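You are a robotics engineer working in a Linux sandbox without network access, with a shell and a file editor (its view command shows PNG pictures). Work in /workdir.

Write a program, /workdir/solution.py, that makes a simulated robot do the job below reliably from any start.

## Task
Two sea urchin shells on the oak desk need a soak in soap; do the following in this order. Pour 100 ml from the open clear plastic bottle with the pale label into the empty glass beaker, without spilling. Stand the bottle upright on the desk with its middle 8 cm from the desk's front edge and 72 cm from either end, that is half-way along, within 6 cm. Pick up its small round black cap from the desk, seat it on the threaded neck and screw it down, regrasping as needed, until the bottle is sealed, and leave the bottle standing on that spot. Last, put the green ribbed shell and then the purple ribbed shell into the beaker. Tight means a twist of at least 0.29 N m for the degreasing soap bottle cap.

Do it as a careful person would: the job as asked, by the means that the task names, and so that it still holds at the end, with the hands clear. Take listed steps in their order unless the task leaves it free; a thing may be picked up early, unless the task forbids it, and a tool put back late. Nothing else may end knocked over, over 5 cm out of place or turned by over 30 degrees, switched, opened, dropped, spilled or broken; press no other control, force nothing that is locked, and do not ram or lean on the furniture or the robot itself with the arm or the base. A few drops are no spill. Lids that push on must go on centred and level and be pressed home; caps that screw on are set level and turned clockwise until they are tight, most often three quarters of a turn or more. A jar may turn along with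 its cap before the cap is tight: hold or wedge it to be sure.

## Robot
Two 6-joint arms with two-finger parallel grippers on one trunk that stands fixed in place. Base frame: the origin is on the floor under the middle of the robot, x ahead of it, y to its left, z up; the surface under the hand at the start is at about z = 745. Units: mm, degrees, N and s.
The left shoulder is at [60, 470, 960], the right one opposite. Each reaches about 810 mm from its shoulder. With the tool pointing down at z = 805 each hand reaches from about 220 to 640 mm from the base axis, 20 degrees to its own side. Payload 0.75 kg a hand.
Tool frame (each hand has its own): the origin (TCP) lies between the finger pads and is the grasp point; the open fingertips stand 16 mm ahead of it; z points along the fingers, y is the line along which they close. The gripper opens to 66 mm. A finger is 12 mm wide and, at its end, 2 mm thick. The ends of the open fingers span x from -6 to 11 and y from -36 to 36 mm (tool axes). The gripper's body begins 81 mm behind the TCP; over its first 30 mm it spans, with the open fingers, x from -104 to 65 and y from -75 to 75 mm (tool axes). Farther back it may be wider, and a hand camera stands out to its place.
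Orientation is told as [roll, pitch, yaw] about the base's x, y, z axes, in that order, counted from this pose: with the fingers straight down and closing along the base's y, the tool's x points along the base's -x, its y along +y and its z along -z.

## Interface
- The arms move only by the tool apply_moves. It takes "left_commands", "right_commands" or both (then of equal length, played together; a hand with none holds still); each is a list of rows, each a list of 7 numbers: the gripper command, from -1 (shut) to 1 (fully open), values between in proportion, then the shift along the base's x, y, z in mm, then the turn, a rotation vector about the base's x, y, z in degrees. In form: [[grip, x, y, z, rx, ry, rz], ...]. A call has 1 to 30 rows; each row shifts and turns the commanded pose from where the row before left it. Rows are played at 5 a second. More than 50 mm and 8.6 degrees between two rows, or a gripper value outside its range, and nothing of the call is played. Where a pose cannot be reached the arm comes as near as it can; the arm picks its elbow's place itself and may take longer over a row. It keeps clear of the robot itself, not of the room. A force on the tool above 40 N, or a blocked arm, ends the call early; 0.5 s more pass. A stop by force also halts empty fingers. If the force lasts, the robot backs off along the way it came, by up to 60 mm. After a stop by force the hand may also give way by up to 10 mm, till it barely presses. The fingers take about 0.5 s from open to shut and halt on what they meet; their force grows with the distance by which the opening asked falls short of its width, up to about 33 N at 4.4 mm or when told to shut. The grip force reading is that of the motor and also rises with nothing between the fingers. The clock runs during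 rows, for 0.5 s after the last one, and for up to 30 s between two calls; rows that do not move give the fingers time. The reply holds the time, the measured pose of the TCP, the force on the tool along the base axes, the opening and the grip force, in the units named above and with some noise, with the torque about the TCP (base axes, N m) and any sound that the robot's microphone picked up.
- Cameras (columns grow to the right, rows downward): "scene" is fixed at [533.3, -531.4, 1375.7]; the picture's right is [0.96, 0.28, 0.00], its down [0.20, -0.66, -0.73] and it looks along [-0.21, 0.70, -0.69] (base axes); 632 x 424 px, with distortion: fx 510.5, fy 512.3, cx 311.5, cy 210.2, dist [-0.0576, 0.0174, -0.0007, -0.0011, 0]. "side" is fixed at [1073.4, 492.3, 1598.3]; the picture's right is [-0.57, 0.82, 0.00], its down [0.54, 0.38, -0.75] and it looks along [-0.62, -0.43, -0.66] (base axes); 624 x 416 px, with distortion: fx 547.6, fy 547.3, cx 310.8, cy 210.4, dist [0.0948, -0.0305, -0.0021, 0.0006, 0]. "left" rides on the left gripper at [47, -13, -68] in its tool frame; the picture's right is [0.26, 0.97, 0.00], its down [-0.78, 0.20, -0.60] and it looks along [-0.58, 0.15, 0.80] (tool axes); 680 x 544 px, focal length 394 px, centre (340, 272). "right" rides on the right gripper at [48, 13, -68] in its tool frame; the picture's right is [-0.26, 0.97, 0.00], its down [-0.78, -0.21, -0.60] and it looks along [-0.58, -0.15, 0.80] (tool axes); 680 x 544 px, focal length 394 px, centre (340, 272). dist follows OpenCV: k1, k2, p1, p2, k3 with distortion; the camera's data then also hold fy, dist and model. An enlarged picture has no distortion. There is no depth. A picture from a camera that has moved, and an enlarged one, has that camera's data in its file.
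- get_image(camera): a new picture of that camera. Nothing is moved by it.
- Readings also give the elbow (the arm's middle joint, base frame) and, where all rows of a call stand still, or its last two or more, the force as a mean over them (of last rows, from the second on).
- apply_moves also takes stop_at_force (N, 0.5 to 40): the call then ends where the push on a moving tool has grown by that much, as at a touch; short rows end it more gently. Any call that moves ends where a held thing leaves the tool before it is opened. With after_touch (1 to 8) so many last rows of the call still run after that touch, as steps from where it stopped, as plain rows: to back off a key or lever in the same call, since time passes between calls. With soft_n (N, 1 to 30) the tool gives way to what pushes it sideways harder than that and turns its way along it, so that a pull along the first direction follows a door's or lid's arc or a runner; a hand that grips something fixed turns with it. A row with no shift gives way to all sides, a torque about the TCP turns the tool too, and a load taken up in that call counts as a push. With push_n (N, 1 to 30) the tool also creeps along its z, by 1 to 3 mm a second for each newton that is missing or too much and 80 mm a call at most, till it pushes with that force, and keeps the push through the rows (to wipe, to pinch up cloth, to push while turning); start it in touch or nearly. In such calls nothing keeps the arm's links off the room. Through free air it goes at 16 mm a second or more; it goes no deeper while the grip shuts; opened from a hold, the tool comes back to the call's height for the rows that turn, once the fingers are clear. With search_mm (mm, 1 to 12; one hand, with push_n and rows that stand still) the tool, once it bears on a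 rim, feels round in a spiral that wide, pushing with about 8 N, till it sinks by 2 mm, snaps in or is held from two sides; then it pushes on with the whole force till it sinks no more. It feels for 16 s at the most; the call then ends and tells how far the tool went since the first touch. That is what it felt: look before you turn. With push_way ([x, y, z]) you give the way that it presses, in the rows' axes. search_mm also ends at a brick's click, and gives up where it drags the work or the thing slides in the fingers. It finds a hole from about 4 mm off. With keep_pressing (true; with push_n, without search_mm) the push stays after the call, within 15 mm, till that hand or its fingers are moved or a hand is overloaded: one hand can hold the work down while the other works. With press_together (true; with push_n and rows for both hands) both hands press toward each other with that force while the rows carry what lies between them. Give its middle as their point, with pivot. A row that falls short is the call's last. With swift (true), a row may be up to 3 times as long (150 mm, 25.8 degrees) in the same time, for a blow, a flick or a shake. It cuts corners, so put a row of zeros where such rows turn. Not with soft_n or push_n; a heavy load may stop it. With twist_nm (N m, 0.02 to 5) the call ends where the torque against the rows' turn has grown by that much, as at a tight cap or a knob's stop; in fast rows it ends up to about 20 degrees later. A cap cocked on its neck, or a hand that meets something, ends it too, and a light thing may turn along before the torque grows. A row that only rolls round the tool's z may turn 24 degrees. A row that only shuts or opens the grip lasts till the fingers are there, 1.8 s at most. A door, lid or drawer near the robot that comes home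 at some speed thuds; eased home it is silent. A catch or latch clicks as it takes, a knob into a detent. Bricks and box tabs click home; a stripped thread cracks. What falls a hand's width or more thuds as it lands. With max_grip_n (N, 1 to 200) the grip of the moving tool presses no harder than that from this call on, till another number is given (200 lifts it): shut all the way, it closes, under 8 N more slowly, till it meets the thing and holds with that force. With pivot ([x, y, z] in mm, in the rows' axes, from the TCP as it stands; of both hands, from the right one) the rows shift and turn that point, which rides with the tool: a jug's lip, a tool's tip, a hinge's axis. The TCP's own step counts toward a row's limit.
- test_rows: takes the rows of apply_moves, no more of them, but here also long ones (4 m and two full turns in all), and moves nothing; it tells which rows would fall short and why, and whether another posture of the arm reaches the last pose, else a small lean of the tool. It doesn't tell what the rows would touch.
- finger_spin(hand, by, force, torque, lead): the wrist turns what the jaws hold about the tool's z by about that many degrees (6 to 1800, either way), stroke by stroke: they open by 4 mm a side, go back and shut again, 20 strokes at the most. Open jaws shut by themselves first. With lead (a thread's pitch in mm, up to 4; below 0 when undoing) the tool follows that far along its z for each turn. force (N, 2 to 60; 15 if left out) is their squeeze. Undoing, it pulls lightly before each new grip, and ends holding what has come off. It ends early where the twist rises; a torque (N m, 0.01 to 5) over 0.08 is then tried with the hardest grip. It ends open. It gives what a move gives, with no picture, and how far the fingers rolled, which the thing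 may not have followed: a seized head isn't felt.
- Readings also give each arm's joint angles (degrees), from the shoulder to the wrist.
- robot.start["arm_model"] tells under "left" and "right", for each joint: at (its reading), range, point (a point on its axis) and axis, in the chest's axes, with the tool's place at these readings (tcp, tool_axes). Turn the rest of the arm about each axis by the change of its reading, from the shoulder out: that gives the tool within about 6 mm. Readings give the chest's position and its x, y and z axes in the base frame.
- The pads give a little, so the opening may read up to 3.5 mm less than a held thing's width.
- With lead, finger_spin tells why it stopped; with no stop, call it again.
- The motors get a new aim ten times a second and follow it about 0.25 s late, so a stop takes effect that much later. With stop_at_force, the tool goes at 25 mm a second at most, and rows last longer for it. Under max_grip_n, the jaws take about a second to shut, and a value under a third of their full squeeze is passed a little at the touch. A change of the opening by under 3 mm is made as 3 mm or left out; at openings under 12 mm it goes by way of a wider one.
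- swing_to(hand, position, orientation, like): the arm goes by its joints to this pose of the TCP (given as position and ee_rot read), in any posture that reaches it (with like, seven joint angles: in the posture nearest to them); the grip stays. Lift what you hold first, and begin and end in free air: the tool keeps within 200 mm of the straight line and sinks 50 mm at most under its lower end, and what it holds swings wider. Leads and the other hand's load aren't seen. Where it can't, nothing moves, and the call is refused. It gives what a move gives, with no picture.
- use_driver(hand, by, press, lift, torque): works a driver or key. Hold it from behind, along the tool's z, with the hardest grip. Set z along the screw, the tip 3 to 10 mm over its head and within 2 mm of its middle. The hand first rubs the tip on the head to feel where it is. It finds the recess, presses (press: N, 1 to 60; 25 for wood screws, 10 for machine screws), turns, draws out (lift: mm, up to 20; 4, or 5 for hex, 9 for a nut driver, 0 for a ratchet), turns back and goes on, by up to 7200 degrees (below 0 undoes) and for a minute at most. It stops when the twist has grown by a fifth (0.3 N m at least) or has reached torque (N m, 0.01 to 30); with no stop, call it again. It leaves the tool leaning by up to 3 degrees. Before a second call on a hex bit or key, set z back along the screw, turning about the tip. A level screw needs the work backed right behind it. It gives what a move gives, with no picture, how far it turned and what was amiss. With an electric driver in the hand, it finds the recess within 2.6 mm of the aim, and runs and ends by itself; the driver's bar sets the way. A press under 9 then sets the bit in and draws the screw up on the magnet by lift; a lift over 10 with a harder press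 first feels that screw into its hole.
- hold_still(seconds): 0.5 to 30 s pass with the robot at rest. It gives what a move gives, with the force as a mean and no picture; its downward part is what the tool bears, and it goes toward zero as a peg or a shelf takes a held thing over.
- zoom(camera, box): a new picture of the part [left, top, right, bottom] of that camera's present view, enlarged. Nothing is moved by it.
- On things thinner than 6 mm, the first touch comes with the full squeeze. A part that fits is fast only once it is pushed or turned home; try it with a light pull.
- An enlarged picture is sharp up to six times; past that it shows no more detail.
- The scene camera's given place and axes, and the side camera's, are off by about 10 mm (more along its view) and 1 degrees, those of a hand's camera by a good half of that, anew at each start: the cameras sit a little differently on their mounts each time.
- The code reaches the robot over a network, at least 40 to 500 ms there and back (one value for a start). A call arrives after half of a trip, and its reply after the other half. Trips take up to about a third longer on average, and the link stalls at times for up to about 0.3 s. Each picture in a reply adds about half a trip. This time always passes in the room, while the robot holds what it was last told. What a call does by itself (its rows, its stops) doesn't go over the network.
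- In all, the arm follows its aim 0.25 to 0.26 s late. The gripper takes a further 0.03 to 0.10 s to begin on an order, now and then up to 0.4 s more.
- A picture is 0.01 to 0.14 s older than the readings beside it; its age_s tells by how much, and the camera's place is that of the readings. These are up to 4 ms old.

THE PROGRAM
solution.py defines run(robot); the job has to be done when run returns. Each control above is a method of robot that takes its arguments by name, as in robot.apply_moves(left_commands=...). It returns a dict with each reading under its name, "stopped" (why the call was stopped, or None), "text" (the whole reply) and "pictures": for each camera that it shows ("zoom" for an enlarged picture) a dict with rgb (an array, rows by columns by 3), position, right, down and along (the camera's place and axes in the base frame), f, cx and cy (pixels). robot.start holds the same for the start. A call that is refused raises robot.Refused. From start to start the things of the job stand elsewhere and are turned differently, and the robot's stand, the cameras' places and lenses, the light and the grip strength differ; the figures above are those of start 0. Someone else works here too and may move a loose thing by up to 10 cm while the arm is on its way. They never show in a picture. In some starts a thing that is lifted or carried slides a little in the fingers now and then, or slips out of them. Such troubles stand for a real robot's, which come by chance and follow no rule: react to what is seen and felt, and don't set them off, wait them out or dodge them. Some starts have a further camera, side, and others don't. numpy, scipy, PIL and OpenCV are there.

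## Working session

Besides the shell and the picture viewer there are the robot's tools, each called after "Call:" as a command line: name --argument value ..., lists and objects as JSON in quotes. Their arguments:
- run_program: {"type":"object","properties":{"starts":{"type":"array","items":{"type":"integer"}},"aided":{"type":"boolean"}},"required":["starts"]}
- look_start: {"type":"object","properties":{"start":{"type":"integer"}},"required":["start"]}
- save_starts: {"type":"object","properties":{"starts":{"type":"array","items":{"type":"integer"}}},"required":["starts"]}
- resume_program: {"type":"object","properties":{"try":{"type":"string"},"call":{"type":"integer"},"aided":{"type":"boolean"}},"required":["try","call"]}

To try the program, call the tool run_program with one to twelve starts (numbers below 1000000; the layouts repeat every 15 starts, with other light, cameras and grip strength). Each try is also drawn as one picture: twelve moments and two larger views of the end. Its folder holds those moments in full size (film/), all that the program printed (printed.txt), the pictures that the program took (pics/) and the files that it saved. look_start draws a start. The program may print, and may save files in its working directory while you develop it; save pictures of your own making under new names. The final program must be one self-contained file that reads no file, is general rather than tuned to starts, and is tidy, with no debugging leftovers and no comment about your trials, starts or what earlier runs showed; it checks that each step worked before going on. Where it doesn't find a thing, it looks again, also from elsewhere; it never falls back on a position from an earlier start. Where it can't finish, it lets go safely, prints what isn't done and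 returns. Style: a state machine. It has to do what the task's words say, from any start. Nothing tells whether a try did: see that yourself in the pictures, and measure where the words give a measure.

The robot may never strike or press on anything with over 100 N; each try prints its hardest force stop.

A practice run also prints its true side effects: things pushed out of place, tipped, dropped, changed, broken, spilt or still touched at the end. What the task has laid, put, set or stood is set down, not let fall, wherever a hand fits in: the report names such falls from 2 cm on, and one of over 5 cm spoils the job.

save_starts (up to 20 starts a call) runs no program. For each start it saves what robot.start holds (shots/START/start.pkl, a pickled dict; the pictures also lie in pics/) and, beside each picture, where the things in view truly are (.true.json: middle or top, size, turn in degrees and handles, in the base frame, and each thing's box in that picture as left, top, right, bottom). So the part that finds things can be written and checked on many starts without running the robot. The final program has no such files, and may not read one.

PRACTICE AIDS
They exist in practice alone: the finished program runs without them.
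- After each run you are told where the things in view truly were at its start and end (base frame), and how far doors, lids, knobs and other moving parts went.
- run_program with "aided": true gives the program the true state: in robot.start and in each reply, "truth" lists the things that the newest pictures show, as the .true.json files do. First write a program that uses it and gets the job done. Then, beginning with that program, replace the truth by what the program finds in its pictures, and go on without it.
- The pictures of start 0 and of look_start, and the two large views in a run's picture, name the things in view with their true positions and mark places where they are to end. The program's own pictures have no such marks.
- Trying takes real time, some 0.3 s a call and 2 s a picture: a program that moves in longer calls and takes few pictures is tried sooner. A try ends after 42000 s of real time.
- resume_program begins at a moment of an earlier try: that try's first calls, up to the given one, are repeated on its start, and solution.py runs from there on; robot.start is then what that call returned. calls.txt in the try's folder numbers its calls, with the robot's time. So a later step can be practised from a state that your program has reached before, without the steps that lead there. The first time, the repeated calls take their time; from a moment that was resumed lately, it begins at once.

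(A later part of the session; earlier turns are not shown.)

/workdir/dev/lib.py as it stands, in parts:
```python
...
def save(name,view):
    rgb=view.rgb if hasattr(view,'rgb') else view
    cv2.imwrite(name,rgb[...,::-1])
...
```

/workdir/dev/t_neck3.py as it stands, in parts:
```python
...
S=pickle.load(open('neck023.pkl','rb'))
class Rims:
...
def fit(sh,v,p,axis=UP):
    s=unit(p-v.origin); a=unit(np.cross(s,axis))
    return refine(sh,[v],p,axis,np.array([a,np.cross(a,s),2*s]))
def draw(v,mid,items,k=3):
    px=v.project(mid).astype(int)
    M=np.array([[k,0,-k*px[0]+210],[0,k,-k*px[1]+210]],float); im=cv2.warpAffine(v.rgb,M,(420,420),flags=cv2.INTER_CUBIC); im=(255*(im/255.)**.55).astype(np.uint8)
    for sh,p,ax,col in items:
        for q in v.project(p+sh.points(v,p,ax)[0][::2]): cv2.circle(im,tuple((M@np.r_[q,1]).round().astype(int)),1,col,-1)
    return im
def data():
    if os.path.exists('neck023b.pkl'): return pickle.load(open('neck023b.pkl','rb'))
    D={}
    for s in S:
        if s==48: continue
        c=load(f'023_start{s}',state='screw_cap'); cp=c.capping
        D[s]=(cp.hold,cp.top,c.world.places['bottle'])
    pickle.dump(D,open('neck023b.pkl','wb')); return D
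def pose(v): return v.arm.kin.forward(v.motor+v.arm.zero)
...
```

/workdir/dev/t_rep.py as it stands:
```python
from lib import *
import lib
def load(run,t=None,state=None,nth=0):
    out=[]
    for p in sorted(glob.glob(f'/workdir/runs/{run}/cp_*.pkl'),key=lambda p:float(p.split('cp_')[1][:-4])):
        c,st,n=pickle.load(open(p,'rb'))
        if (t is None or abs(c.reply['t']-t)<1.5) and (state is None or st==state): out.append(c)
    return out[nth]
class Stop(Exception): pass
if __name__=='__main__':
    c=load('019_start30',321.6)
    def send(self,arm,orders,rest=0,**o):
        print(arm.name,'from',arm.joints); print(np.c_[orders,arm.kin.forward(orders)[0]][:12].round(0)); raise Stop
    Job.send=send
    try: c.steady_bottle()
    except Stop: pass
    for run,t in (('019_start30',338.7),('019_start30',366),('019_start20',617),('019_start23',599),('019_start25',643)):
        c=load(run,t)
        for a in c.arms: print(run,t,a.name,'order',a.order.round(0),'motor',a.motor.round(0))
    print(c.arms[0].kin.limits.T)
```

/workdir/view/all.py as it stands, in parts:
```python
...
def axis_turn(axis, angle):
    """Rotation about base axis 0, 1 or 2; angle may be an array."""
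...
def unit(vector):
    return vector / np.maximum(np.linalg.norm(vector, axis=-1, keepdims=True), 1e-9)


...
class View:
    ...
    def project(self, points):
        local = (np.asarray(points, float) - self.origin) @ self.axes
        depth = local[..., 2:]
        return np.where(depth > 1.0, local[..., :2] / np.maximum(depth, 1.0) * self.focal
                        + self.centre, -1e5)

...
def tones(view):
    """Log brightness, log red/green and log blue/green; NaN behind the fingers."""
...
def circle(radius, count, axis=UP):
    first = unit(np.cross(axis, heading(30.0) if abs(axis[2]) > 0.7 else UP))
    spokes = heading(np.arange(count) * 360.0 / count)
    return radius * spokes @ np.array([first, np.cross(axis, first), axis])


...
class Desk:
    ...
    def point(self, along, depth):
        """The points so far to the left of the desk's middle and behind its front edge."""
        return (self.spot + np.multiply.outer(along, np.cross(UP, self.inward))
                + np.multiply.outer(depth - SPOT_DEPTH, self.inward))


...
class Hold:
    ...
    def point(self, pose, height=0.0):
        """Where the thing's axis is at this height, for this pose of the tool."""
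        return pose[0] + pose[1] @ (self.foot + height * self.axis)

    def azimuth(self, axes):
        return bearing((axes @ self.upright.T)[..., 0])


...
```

View /workdir/view/m2.png

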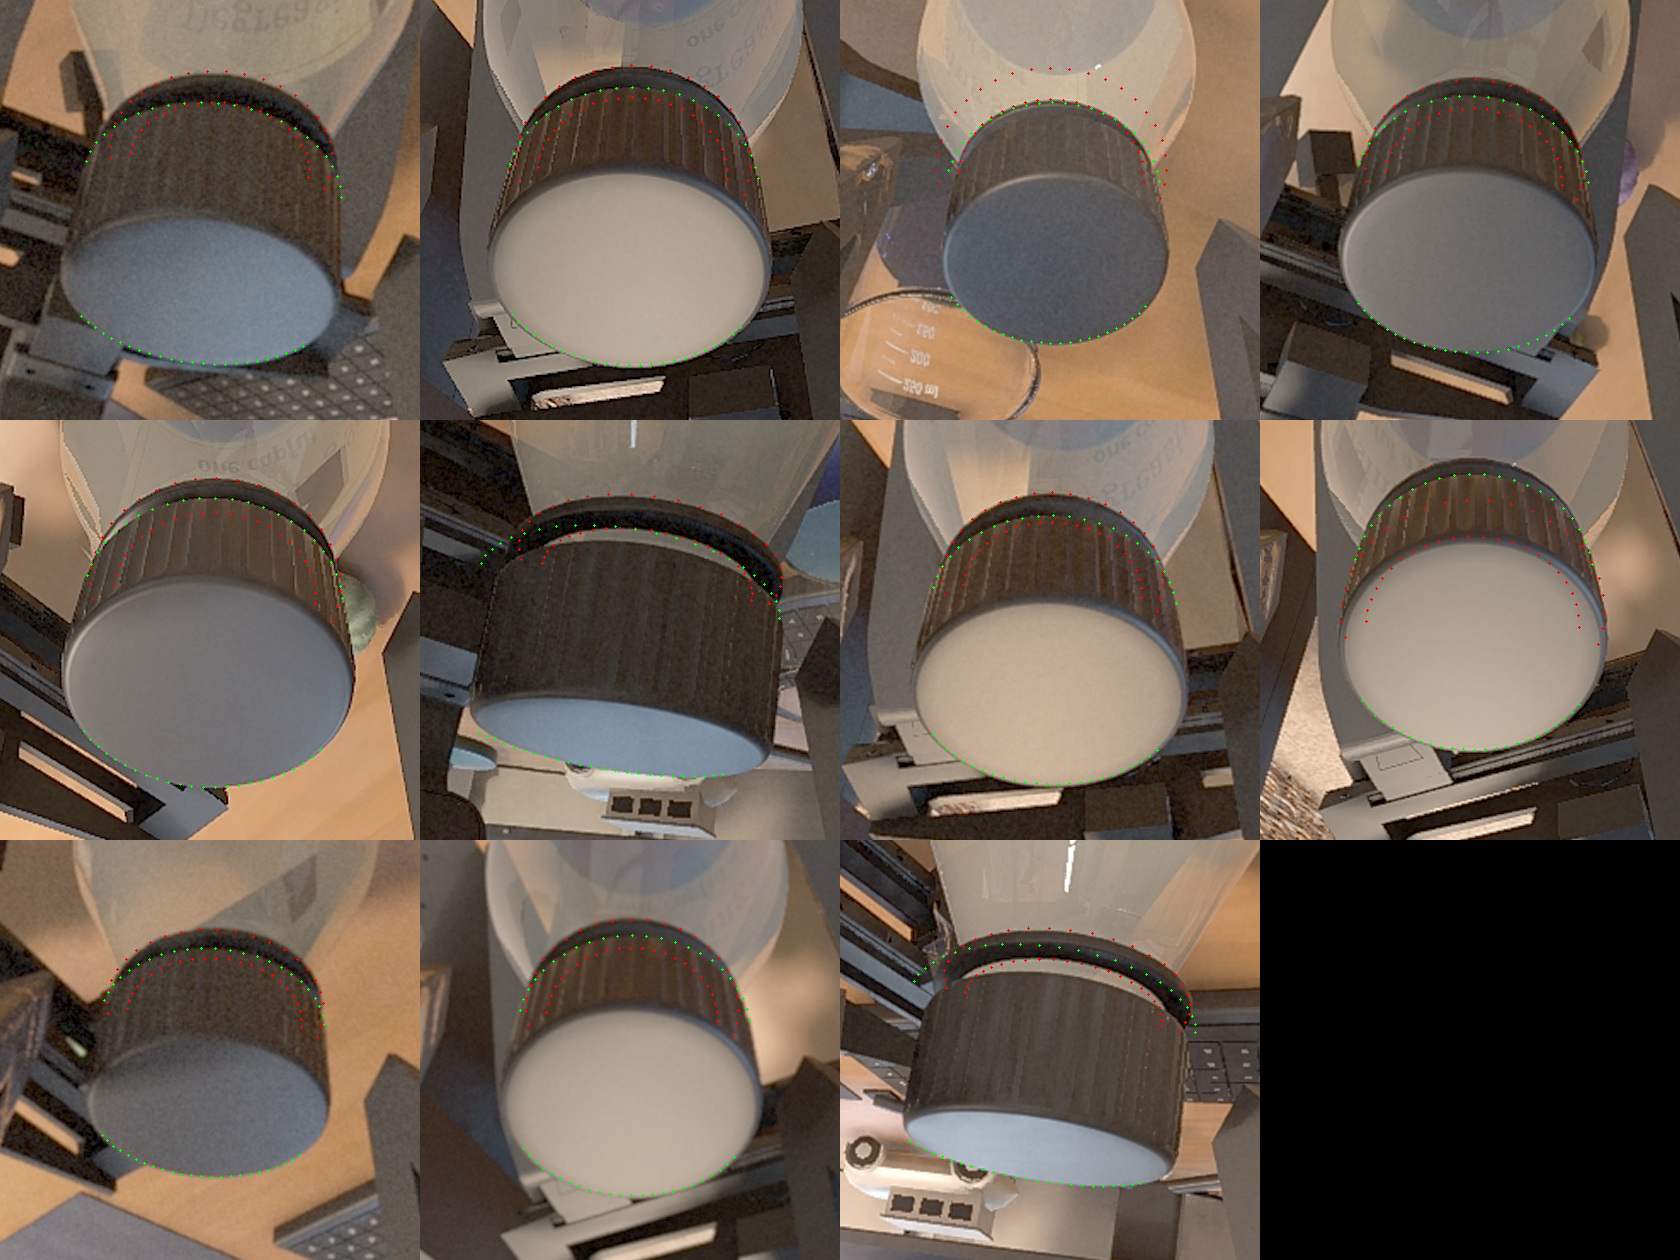

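View /workdir/view/m.png

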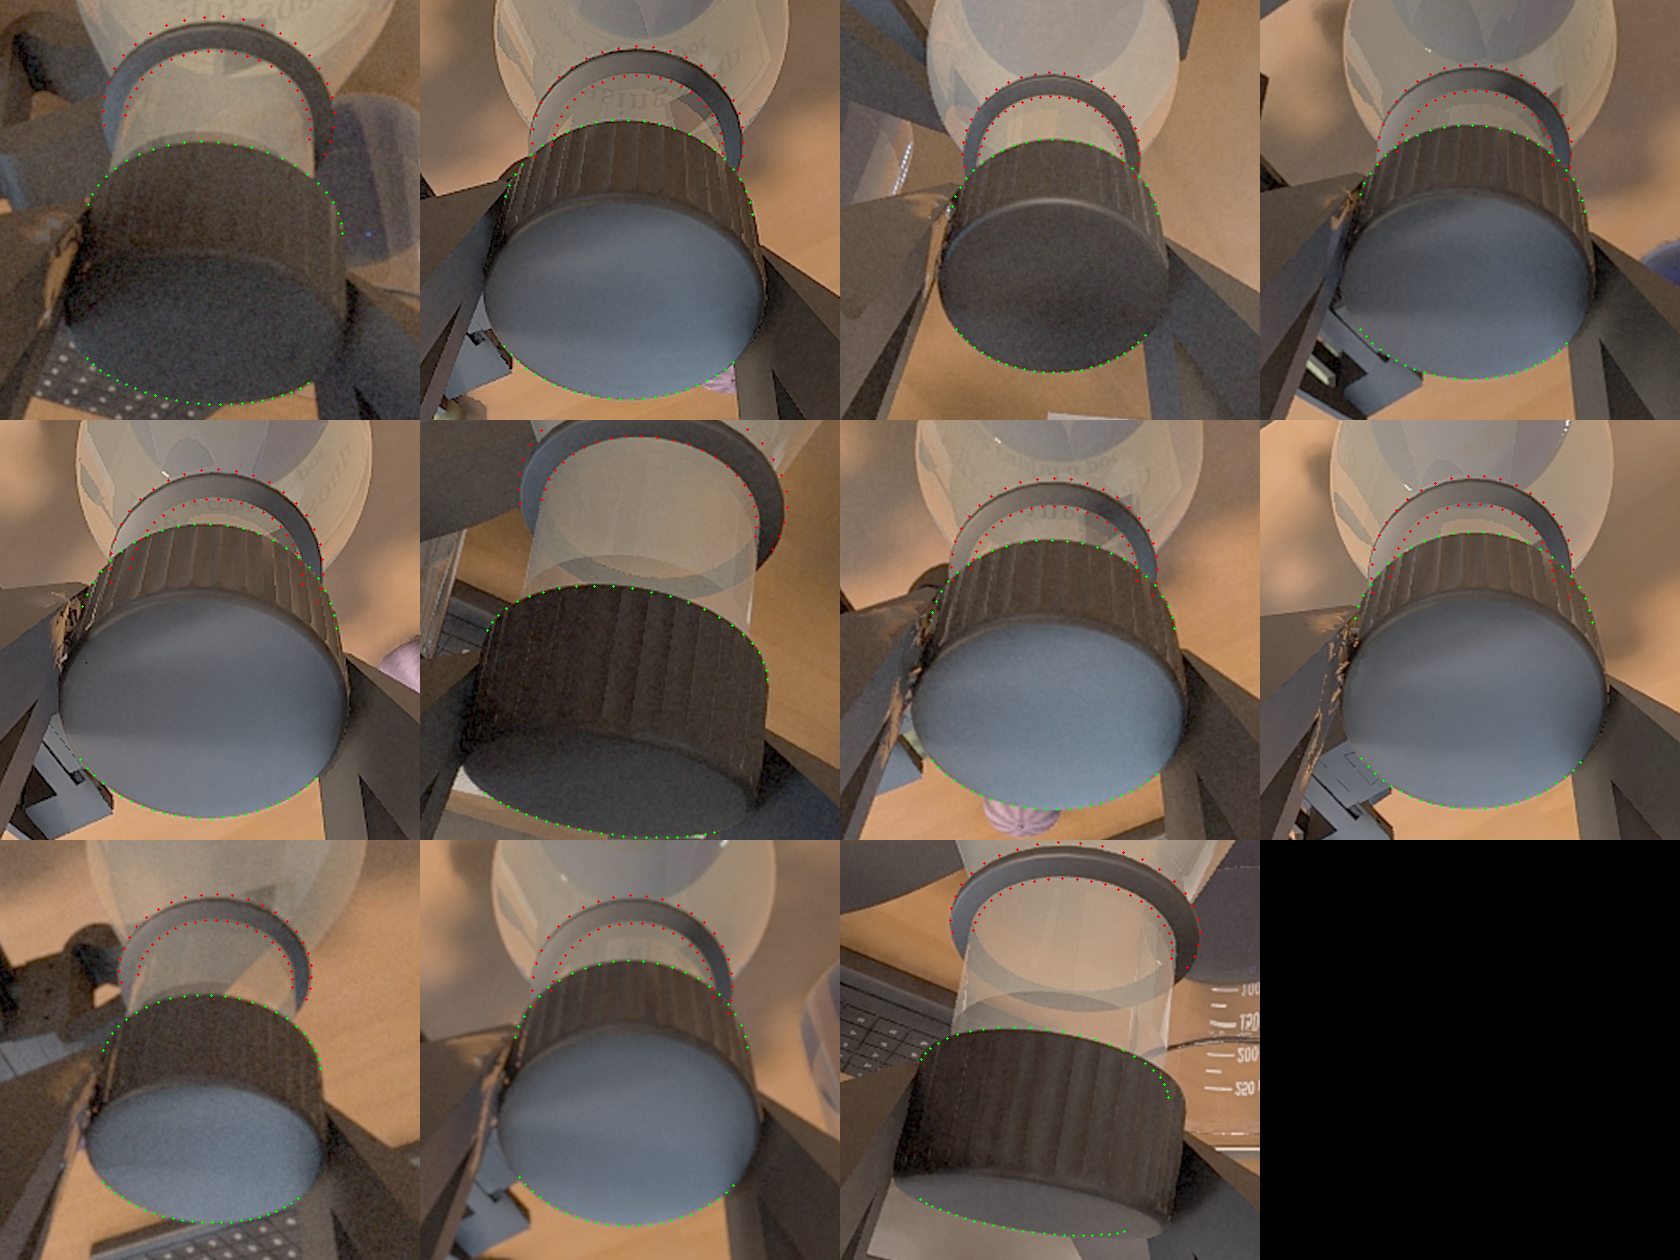

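```bash
cd /workdir/dev && cat > t_neck4.py <<'EOF'
from t_neck3 import *
class Outline:
    spans=(5.0,2.0,0.8,0.3)
    def __init__(self,*profiles): self.profiles=profiles; self.shade=lambda tone: tone
    @staticmethod
    def contrast(one,other):
        return np.tanh(np.linalg.norm(one-other,axis=-1)/0.4)
    def points(self,view,centre,axis):
        P=[];N=[]
        for profile in self.profiles:
            surface=np.vstack([circle(r,90,axis)+z*axis for r,z in profile])
            hull=cv2.convexHull(view.project(centre+surface).astype(np.float32),returnPoints=False).ravel()
            c=surface[np.r_[hull,hull[0]]]
            along=np.r_[0,np.cumsum(np.linalg.norm(np.diff(view.project(centre+c),axis=0),axis=1))]
            p=np.column_stack([np.interp(np.arange(64)/64*along[-1],along,k) for k in c.T])
            P.append(p); N.append(unit(np.cross(np.roll(p,1,0)-np.roll(p,-1,0),centre+p-view.origin)))
        return np.vstack(P),np.vstack(N)
    probes=Rims.probes
def hide(v,sh,p,ax):
    v.tones=None
    m=np.zeros(v.rgb.shape[:2],np.uint8); cv2.fillConvexPoly(m,v.project(p+sh.points(v,p,ax)[0]).round().astype(np.int32),1)
    tones(v)[cv2.dilate(m,np.ones((7,7)))>0]=np.nan
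def fitcap(CAP,v,hold,tilts=np.arange(-12,13,3.)):
    ps=pose(v); v.tones=None; out=[]
    for t in tilts:
        ax=ps[1]@axis_turn(1,t)@hold.axis; b,f,_=fit(CAP,v,hold.point(ps,8.),ax); out.append((f,t,b,ax))
    return max(out,key=lambda o:o[0])
if __name__=='__main__':
    D=data()
    for fil in (0.5,1.0,1.5):
      for h in (15.5,16,16.5):
        CAP=Outline([(17,-8),(17,h-8-fil),(17-fil,h-8)])
        R=[fitcap(CAP,S[s]['over'],D[s][0],np.arange(-6,7,2.)) for s in D]
        print(fil,h,'%.3f'%np.mean([r[0] for r in R]),[int(r[1]) for r in R])
    CAP=Outline([(17,-8),(17,7),(16,8)])
    for s in D:
        for k in('over','neck'):
            f,t,b,ax=fitcap(CAP,S[s][k],D[s][0]); hide(S[s][k],CAP,b,ax)
    def score(rc,th,rn,h):
        COL=Outline([(rc,-th),(rc,0)],[(rn,0),(rn,h)]); F=[];E=[]
        for s,(hold,top,foot) in D.items():
            p0=np.r_[foot[:2],top[2]-16]
            (a,fa,_),(b,fb,_)=[fit(COL,S[s][k],p0) for k in('over','neck')]
            F.append((fa,fb)); E.append(a-b)
        print(rc,th,rn,h,np.mean(F,0).round(3).tolist(),np.median(E,0),np.std(E,0))
    for d in [(17,1,13.6,15),(17,1,13.8,15),(17,1,14,15),(17,1,14.2,15),(17,1.5,14,15),(17,.6,14,15),(17,1,14,14),(17,1,14,16),(17,1,14,17),(17,1,14,18)]: score(*d)
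EOF
time python t_neck4.py
```

```text
0.5 15.5 0.761 [0, 0, 2, 2, 0, 0, 0, 2, 0, 2, 4]
0.5 16 0.756 [0, 2, 4, 2, 2, 0, 2, 2, 0, 2, 6]
0.5 16.5 0.753 [4, 4, 2, 6, 4, 0, 0, 0, 0, 4, 6]
1.0 15.5 0.761 [0, 0, 0, 2, 0, 0, 0, 2, 0, 0, 4]
1.0 16 0.760 [0, 0, 2, 2, 0, 0, 0, 2, 0, 2, 6]
1.0 16.5 0.756 [0, 4, 4, 2, 4, 0, 2, 2, 0, 2, 6]
1.5 15.5 0.758 [0, -2, -2, 2, 0, 0, -4, -2, 0, 0, 4]
1.5 16 0.758 [0, 0, 2, 2, 0, 0, 0, 2, 0, 0, 6]
1.5 16.5 0.757 [0, 2, 2, 2, 0, 0, 0, 2, 0, 2, 6]
17 1 13.6 15 [0.706, 0.553] [ 1.   -0.18 -2.26] [0.56 0.45 1.5 ]
17 1 13.8 15 [0.737, 0.574] [ 0.38  0.13 -0.7 ] [0.41 0.33 1.5 ]
17 1 14 15 [0.748, 0.586] [0.09 0.27 0.69] [0.61 0.46 1.6 ]
17 1 14.2 15 [0.733, 0.588] [-0.18  0.36  1.34] [0.6  0.44 1.83]
17 1.5 14 15 [0.749, 0.585] [-0.03  0.27  0.35] [0.46 0.38 1.62]
17 0.6 14 15 [0.732, 0.583] [0.16 0.25 0.5 ] [0.57 0.4  1.56]
17 1 14 14 [0.747, 0.567] [ 0.61  0.17 -2.02] [0.97 0.64 2.35]
17 1 14 16 [0.746, 0.6] [-0.38  0.58  1.77] [0.59 0.37 1.68]
17 1 14 17 [0.748, 0.602] [-0.5   0.91  2.63] [0.85 0.43 1.59]
17 1 14 18 [0.746, 0.589] [-0.49  0.98  3.7 ] [1.08 0.5  1.6 ]
real	0m30.366s
user	0m30.373s
sys	0m0.124s
```

```bash
cd /workdir/dev && cat > t_neck5.py <<'EOF'
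from t_neck4 import *
D=data(); CAP=Outline([(17,-7.8),(17,7),(16,8)]); COL=Outline([(17,-1.3),(17,0)],[(14,0),(14,16.5)])
ims=[]
for s,(hold,top,foot) in D.items():
    v=S[s]['over']; p0=np.r_[foot[:2],top[2]-16]; ps=pose(v); R=axis_turn(2,hold.azimuth(ps[1])); out=[]
    rng=np.random.default_rng(s)
    for k in range(5):
        h=replace(hold,foot=hold.foot+rng.normal(0,2,3)*(k>0))
        f,t,b,ax=fitcap(CAP,v,h,np.arange(-12,13,2.)); hide(v,CAP,b,ax); a,fa,seen=fit(COL,v,p0+rng.normal(0,2.5,3)*(k>0))
        out.append((b-8*ax-a)@R)
        if k==0: ims.append(draw(v,(a+b)/2,[(COL,a,UP,(255,0,0)),(CAP,b,ax,(0,255,0))],1.7)); print(s,'cap %.2f tilt %d'%(f,t),(b-hold.point(ps,8.))@ps[1],'col %.2f %.1f'%(fa,seen),a-p0,end=' ')
    print('off',np.median(out,0),'+-',np.std(out,0))
ims.append(0*ims[0])
save('/workdir/view/m.png',np.vstack([np.hstack(ims[i:i+4]) for i in range(0,12,4)]))
EOF
time python t_neck5.py
```

```text
45 cap 0.63 tilt 0 [ 0.36  0.19 -0.59] col 0.79 1.5 [-0.96  1.09  1.33] off [ 0.42  1.11 20.06] +- [0.07 0.03 0.12]
46 cap 0.84 tilt 0 [-0.63 -0.76  0.29] col 0.77 1.1 [ 1.79 -0.64  0.7 ] off [-0.22 -0.85 19.82] +- [0.18 0.05 0.25]
47 cap 0.84 tilt 2 [ 0.35 -0.12 -0.65] col 0.89 1.2 [ 0.63  1.81 -3.61] off [-2.14  0.42 26.14] +- [0.72 0.19 2.  ]
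49 cap 0.73 tilt 2 [ 0.31 -0.51 -1.66] col 0.74 1.0 [ 0.13 -0.31  2.09] off [-1.93 -0.46 20.59] +- [0.03 0.02 0.07]
50 cap 0.79 tilt 0 [ 0.52 -0.34 -0.64] col 0.77 0.9 [ 0.47 -0.87  2.86] off [-1.58 -0.72 19.01] +- [0.21 0.07 0.69]
51 cap 0.79 tilt 0 [ 0.33 -0.28 -1.77] col 0.77 1.9 [-0.84  2.1   2.31] off [ 0.9   0.15 21.  ] +- [0.17 0.11 0.09]
52 cap 0.78 tilt 0 [-0.09 -0.41 -0.53] col 0.78 1.1 [ 0.9  -1.54  1.36] off [-2.43 -0.27 19.17] +- [0.08 0.04 0.22]
53 cap 0.73 tilt 2 [-1.06 -0.06  0.64] col 0.72 1.0 [ 3.87 -1.44  0.49] off [-1.03  0.21 20.03] +- [0.79 0.59 1.97]
54 cap 0.77 tilt 0 [ 0.15 -0.06 -0.37] col 0.70 1.5 [-0.86 -0.92  0.19] off [-0.74  0.21 23.2 ] +- [1.37 0.57 2.27]
55 cap 0.74 tilt 0 [ 0.99  0.08 -1.37] col 0.66 1.1 [0.63 0.4  1.21] off [-0.99 -0.28 20.81] +- [0.17 0.06 0.17]
56 cap 0.72 tilt 4 [-0.06  0.05  0.25] col 0.68 2.2 [1.97 0.66 0.93] off [ 0.55 -0.12 21.3 ] +- [0.05 0.04 0.08]
real	0m18.252s
user	0m18.249s
sys	0m0.175s
```

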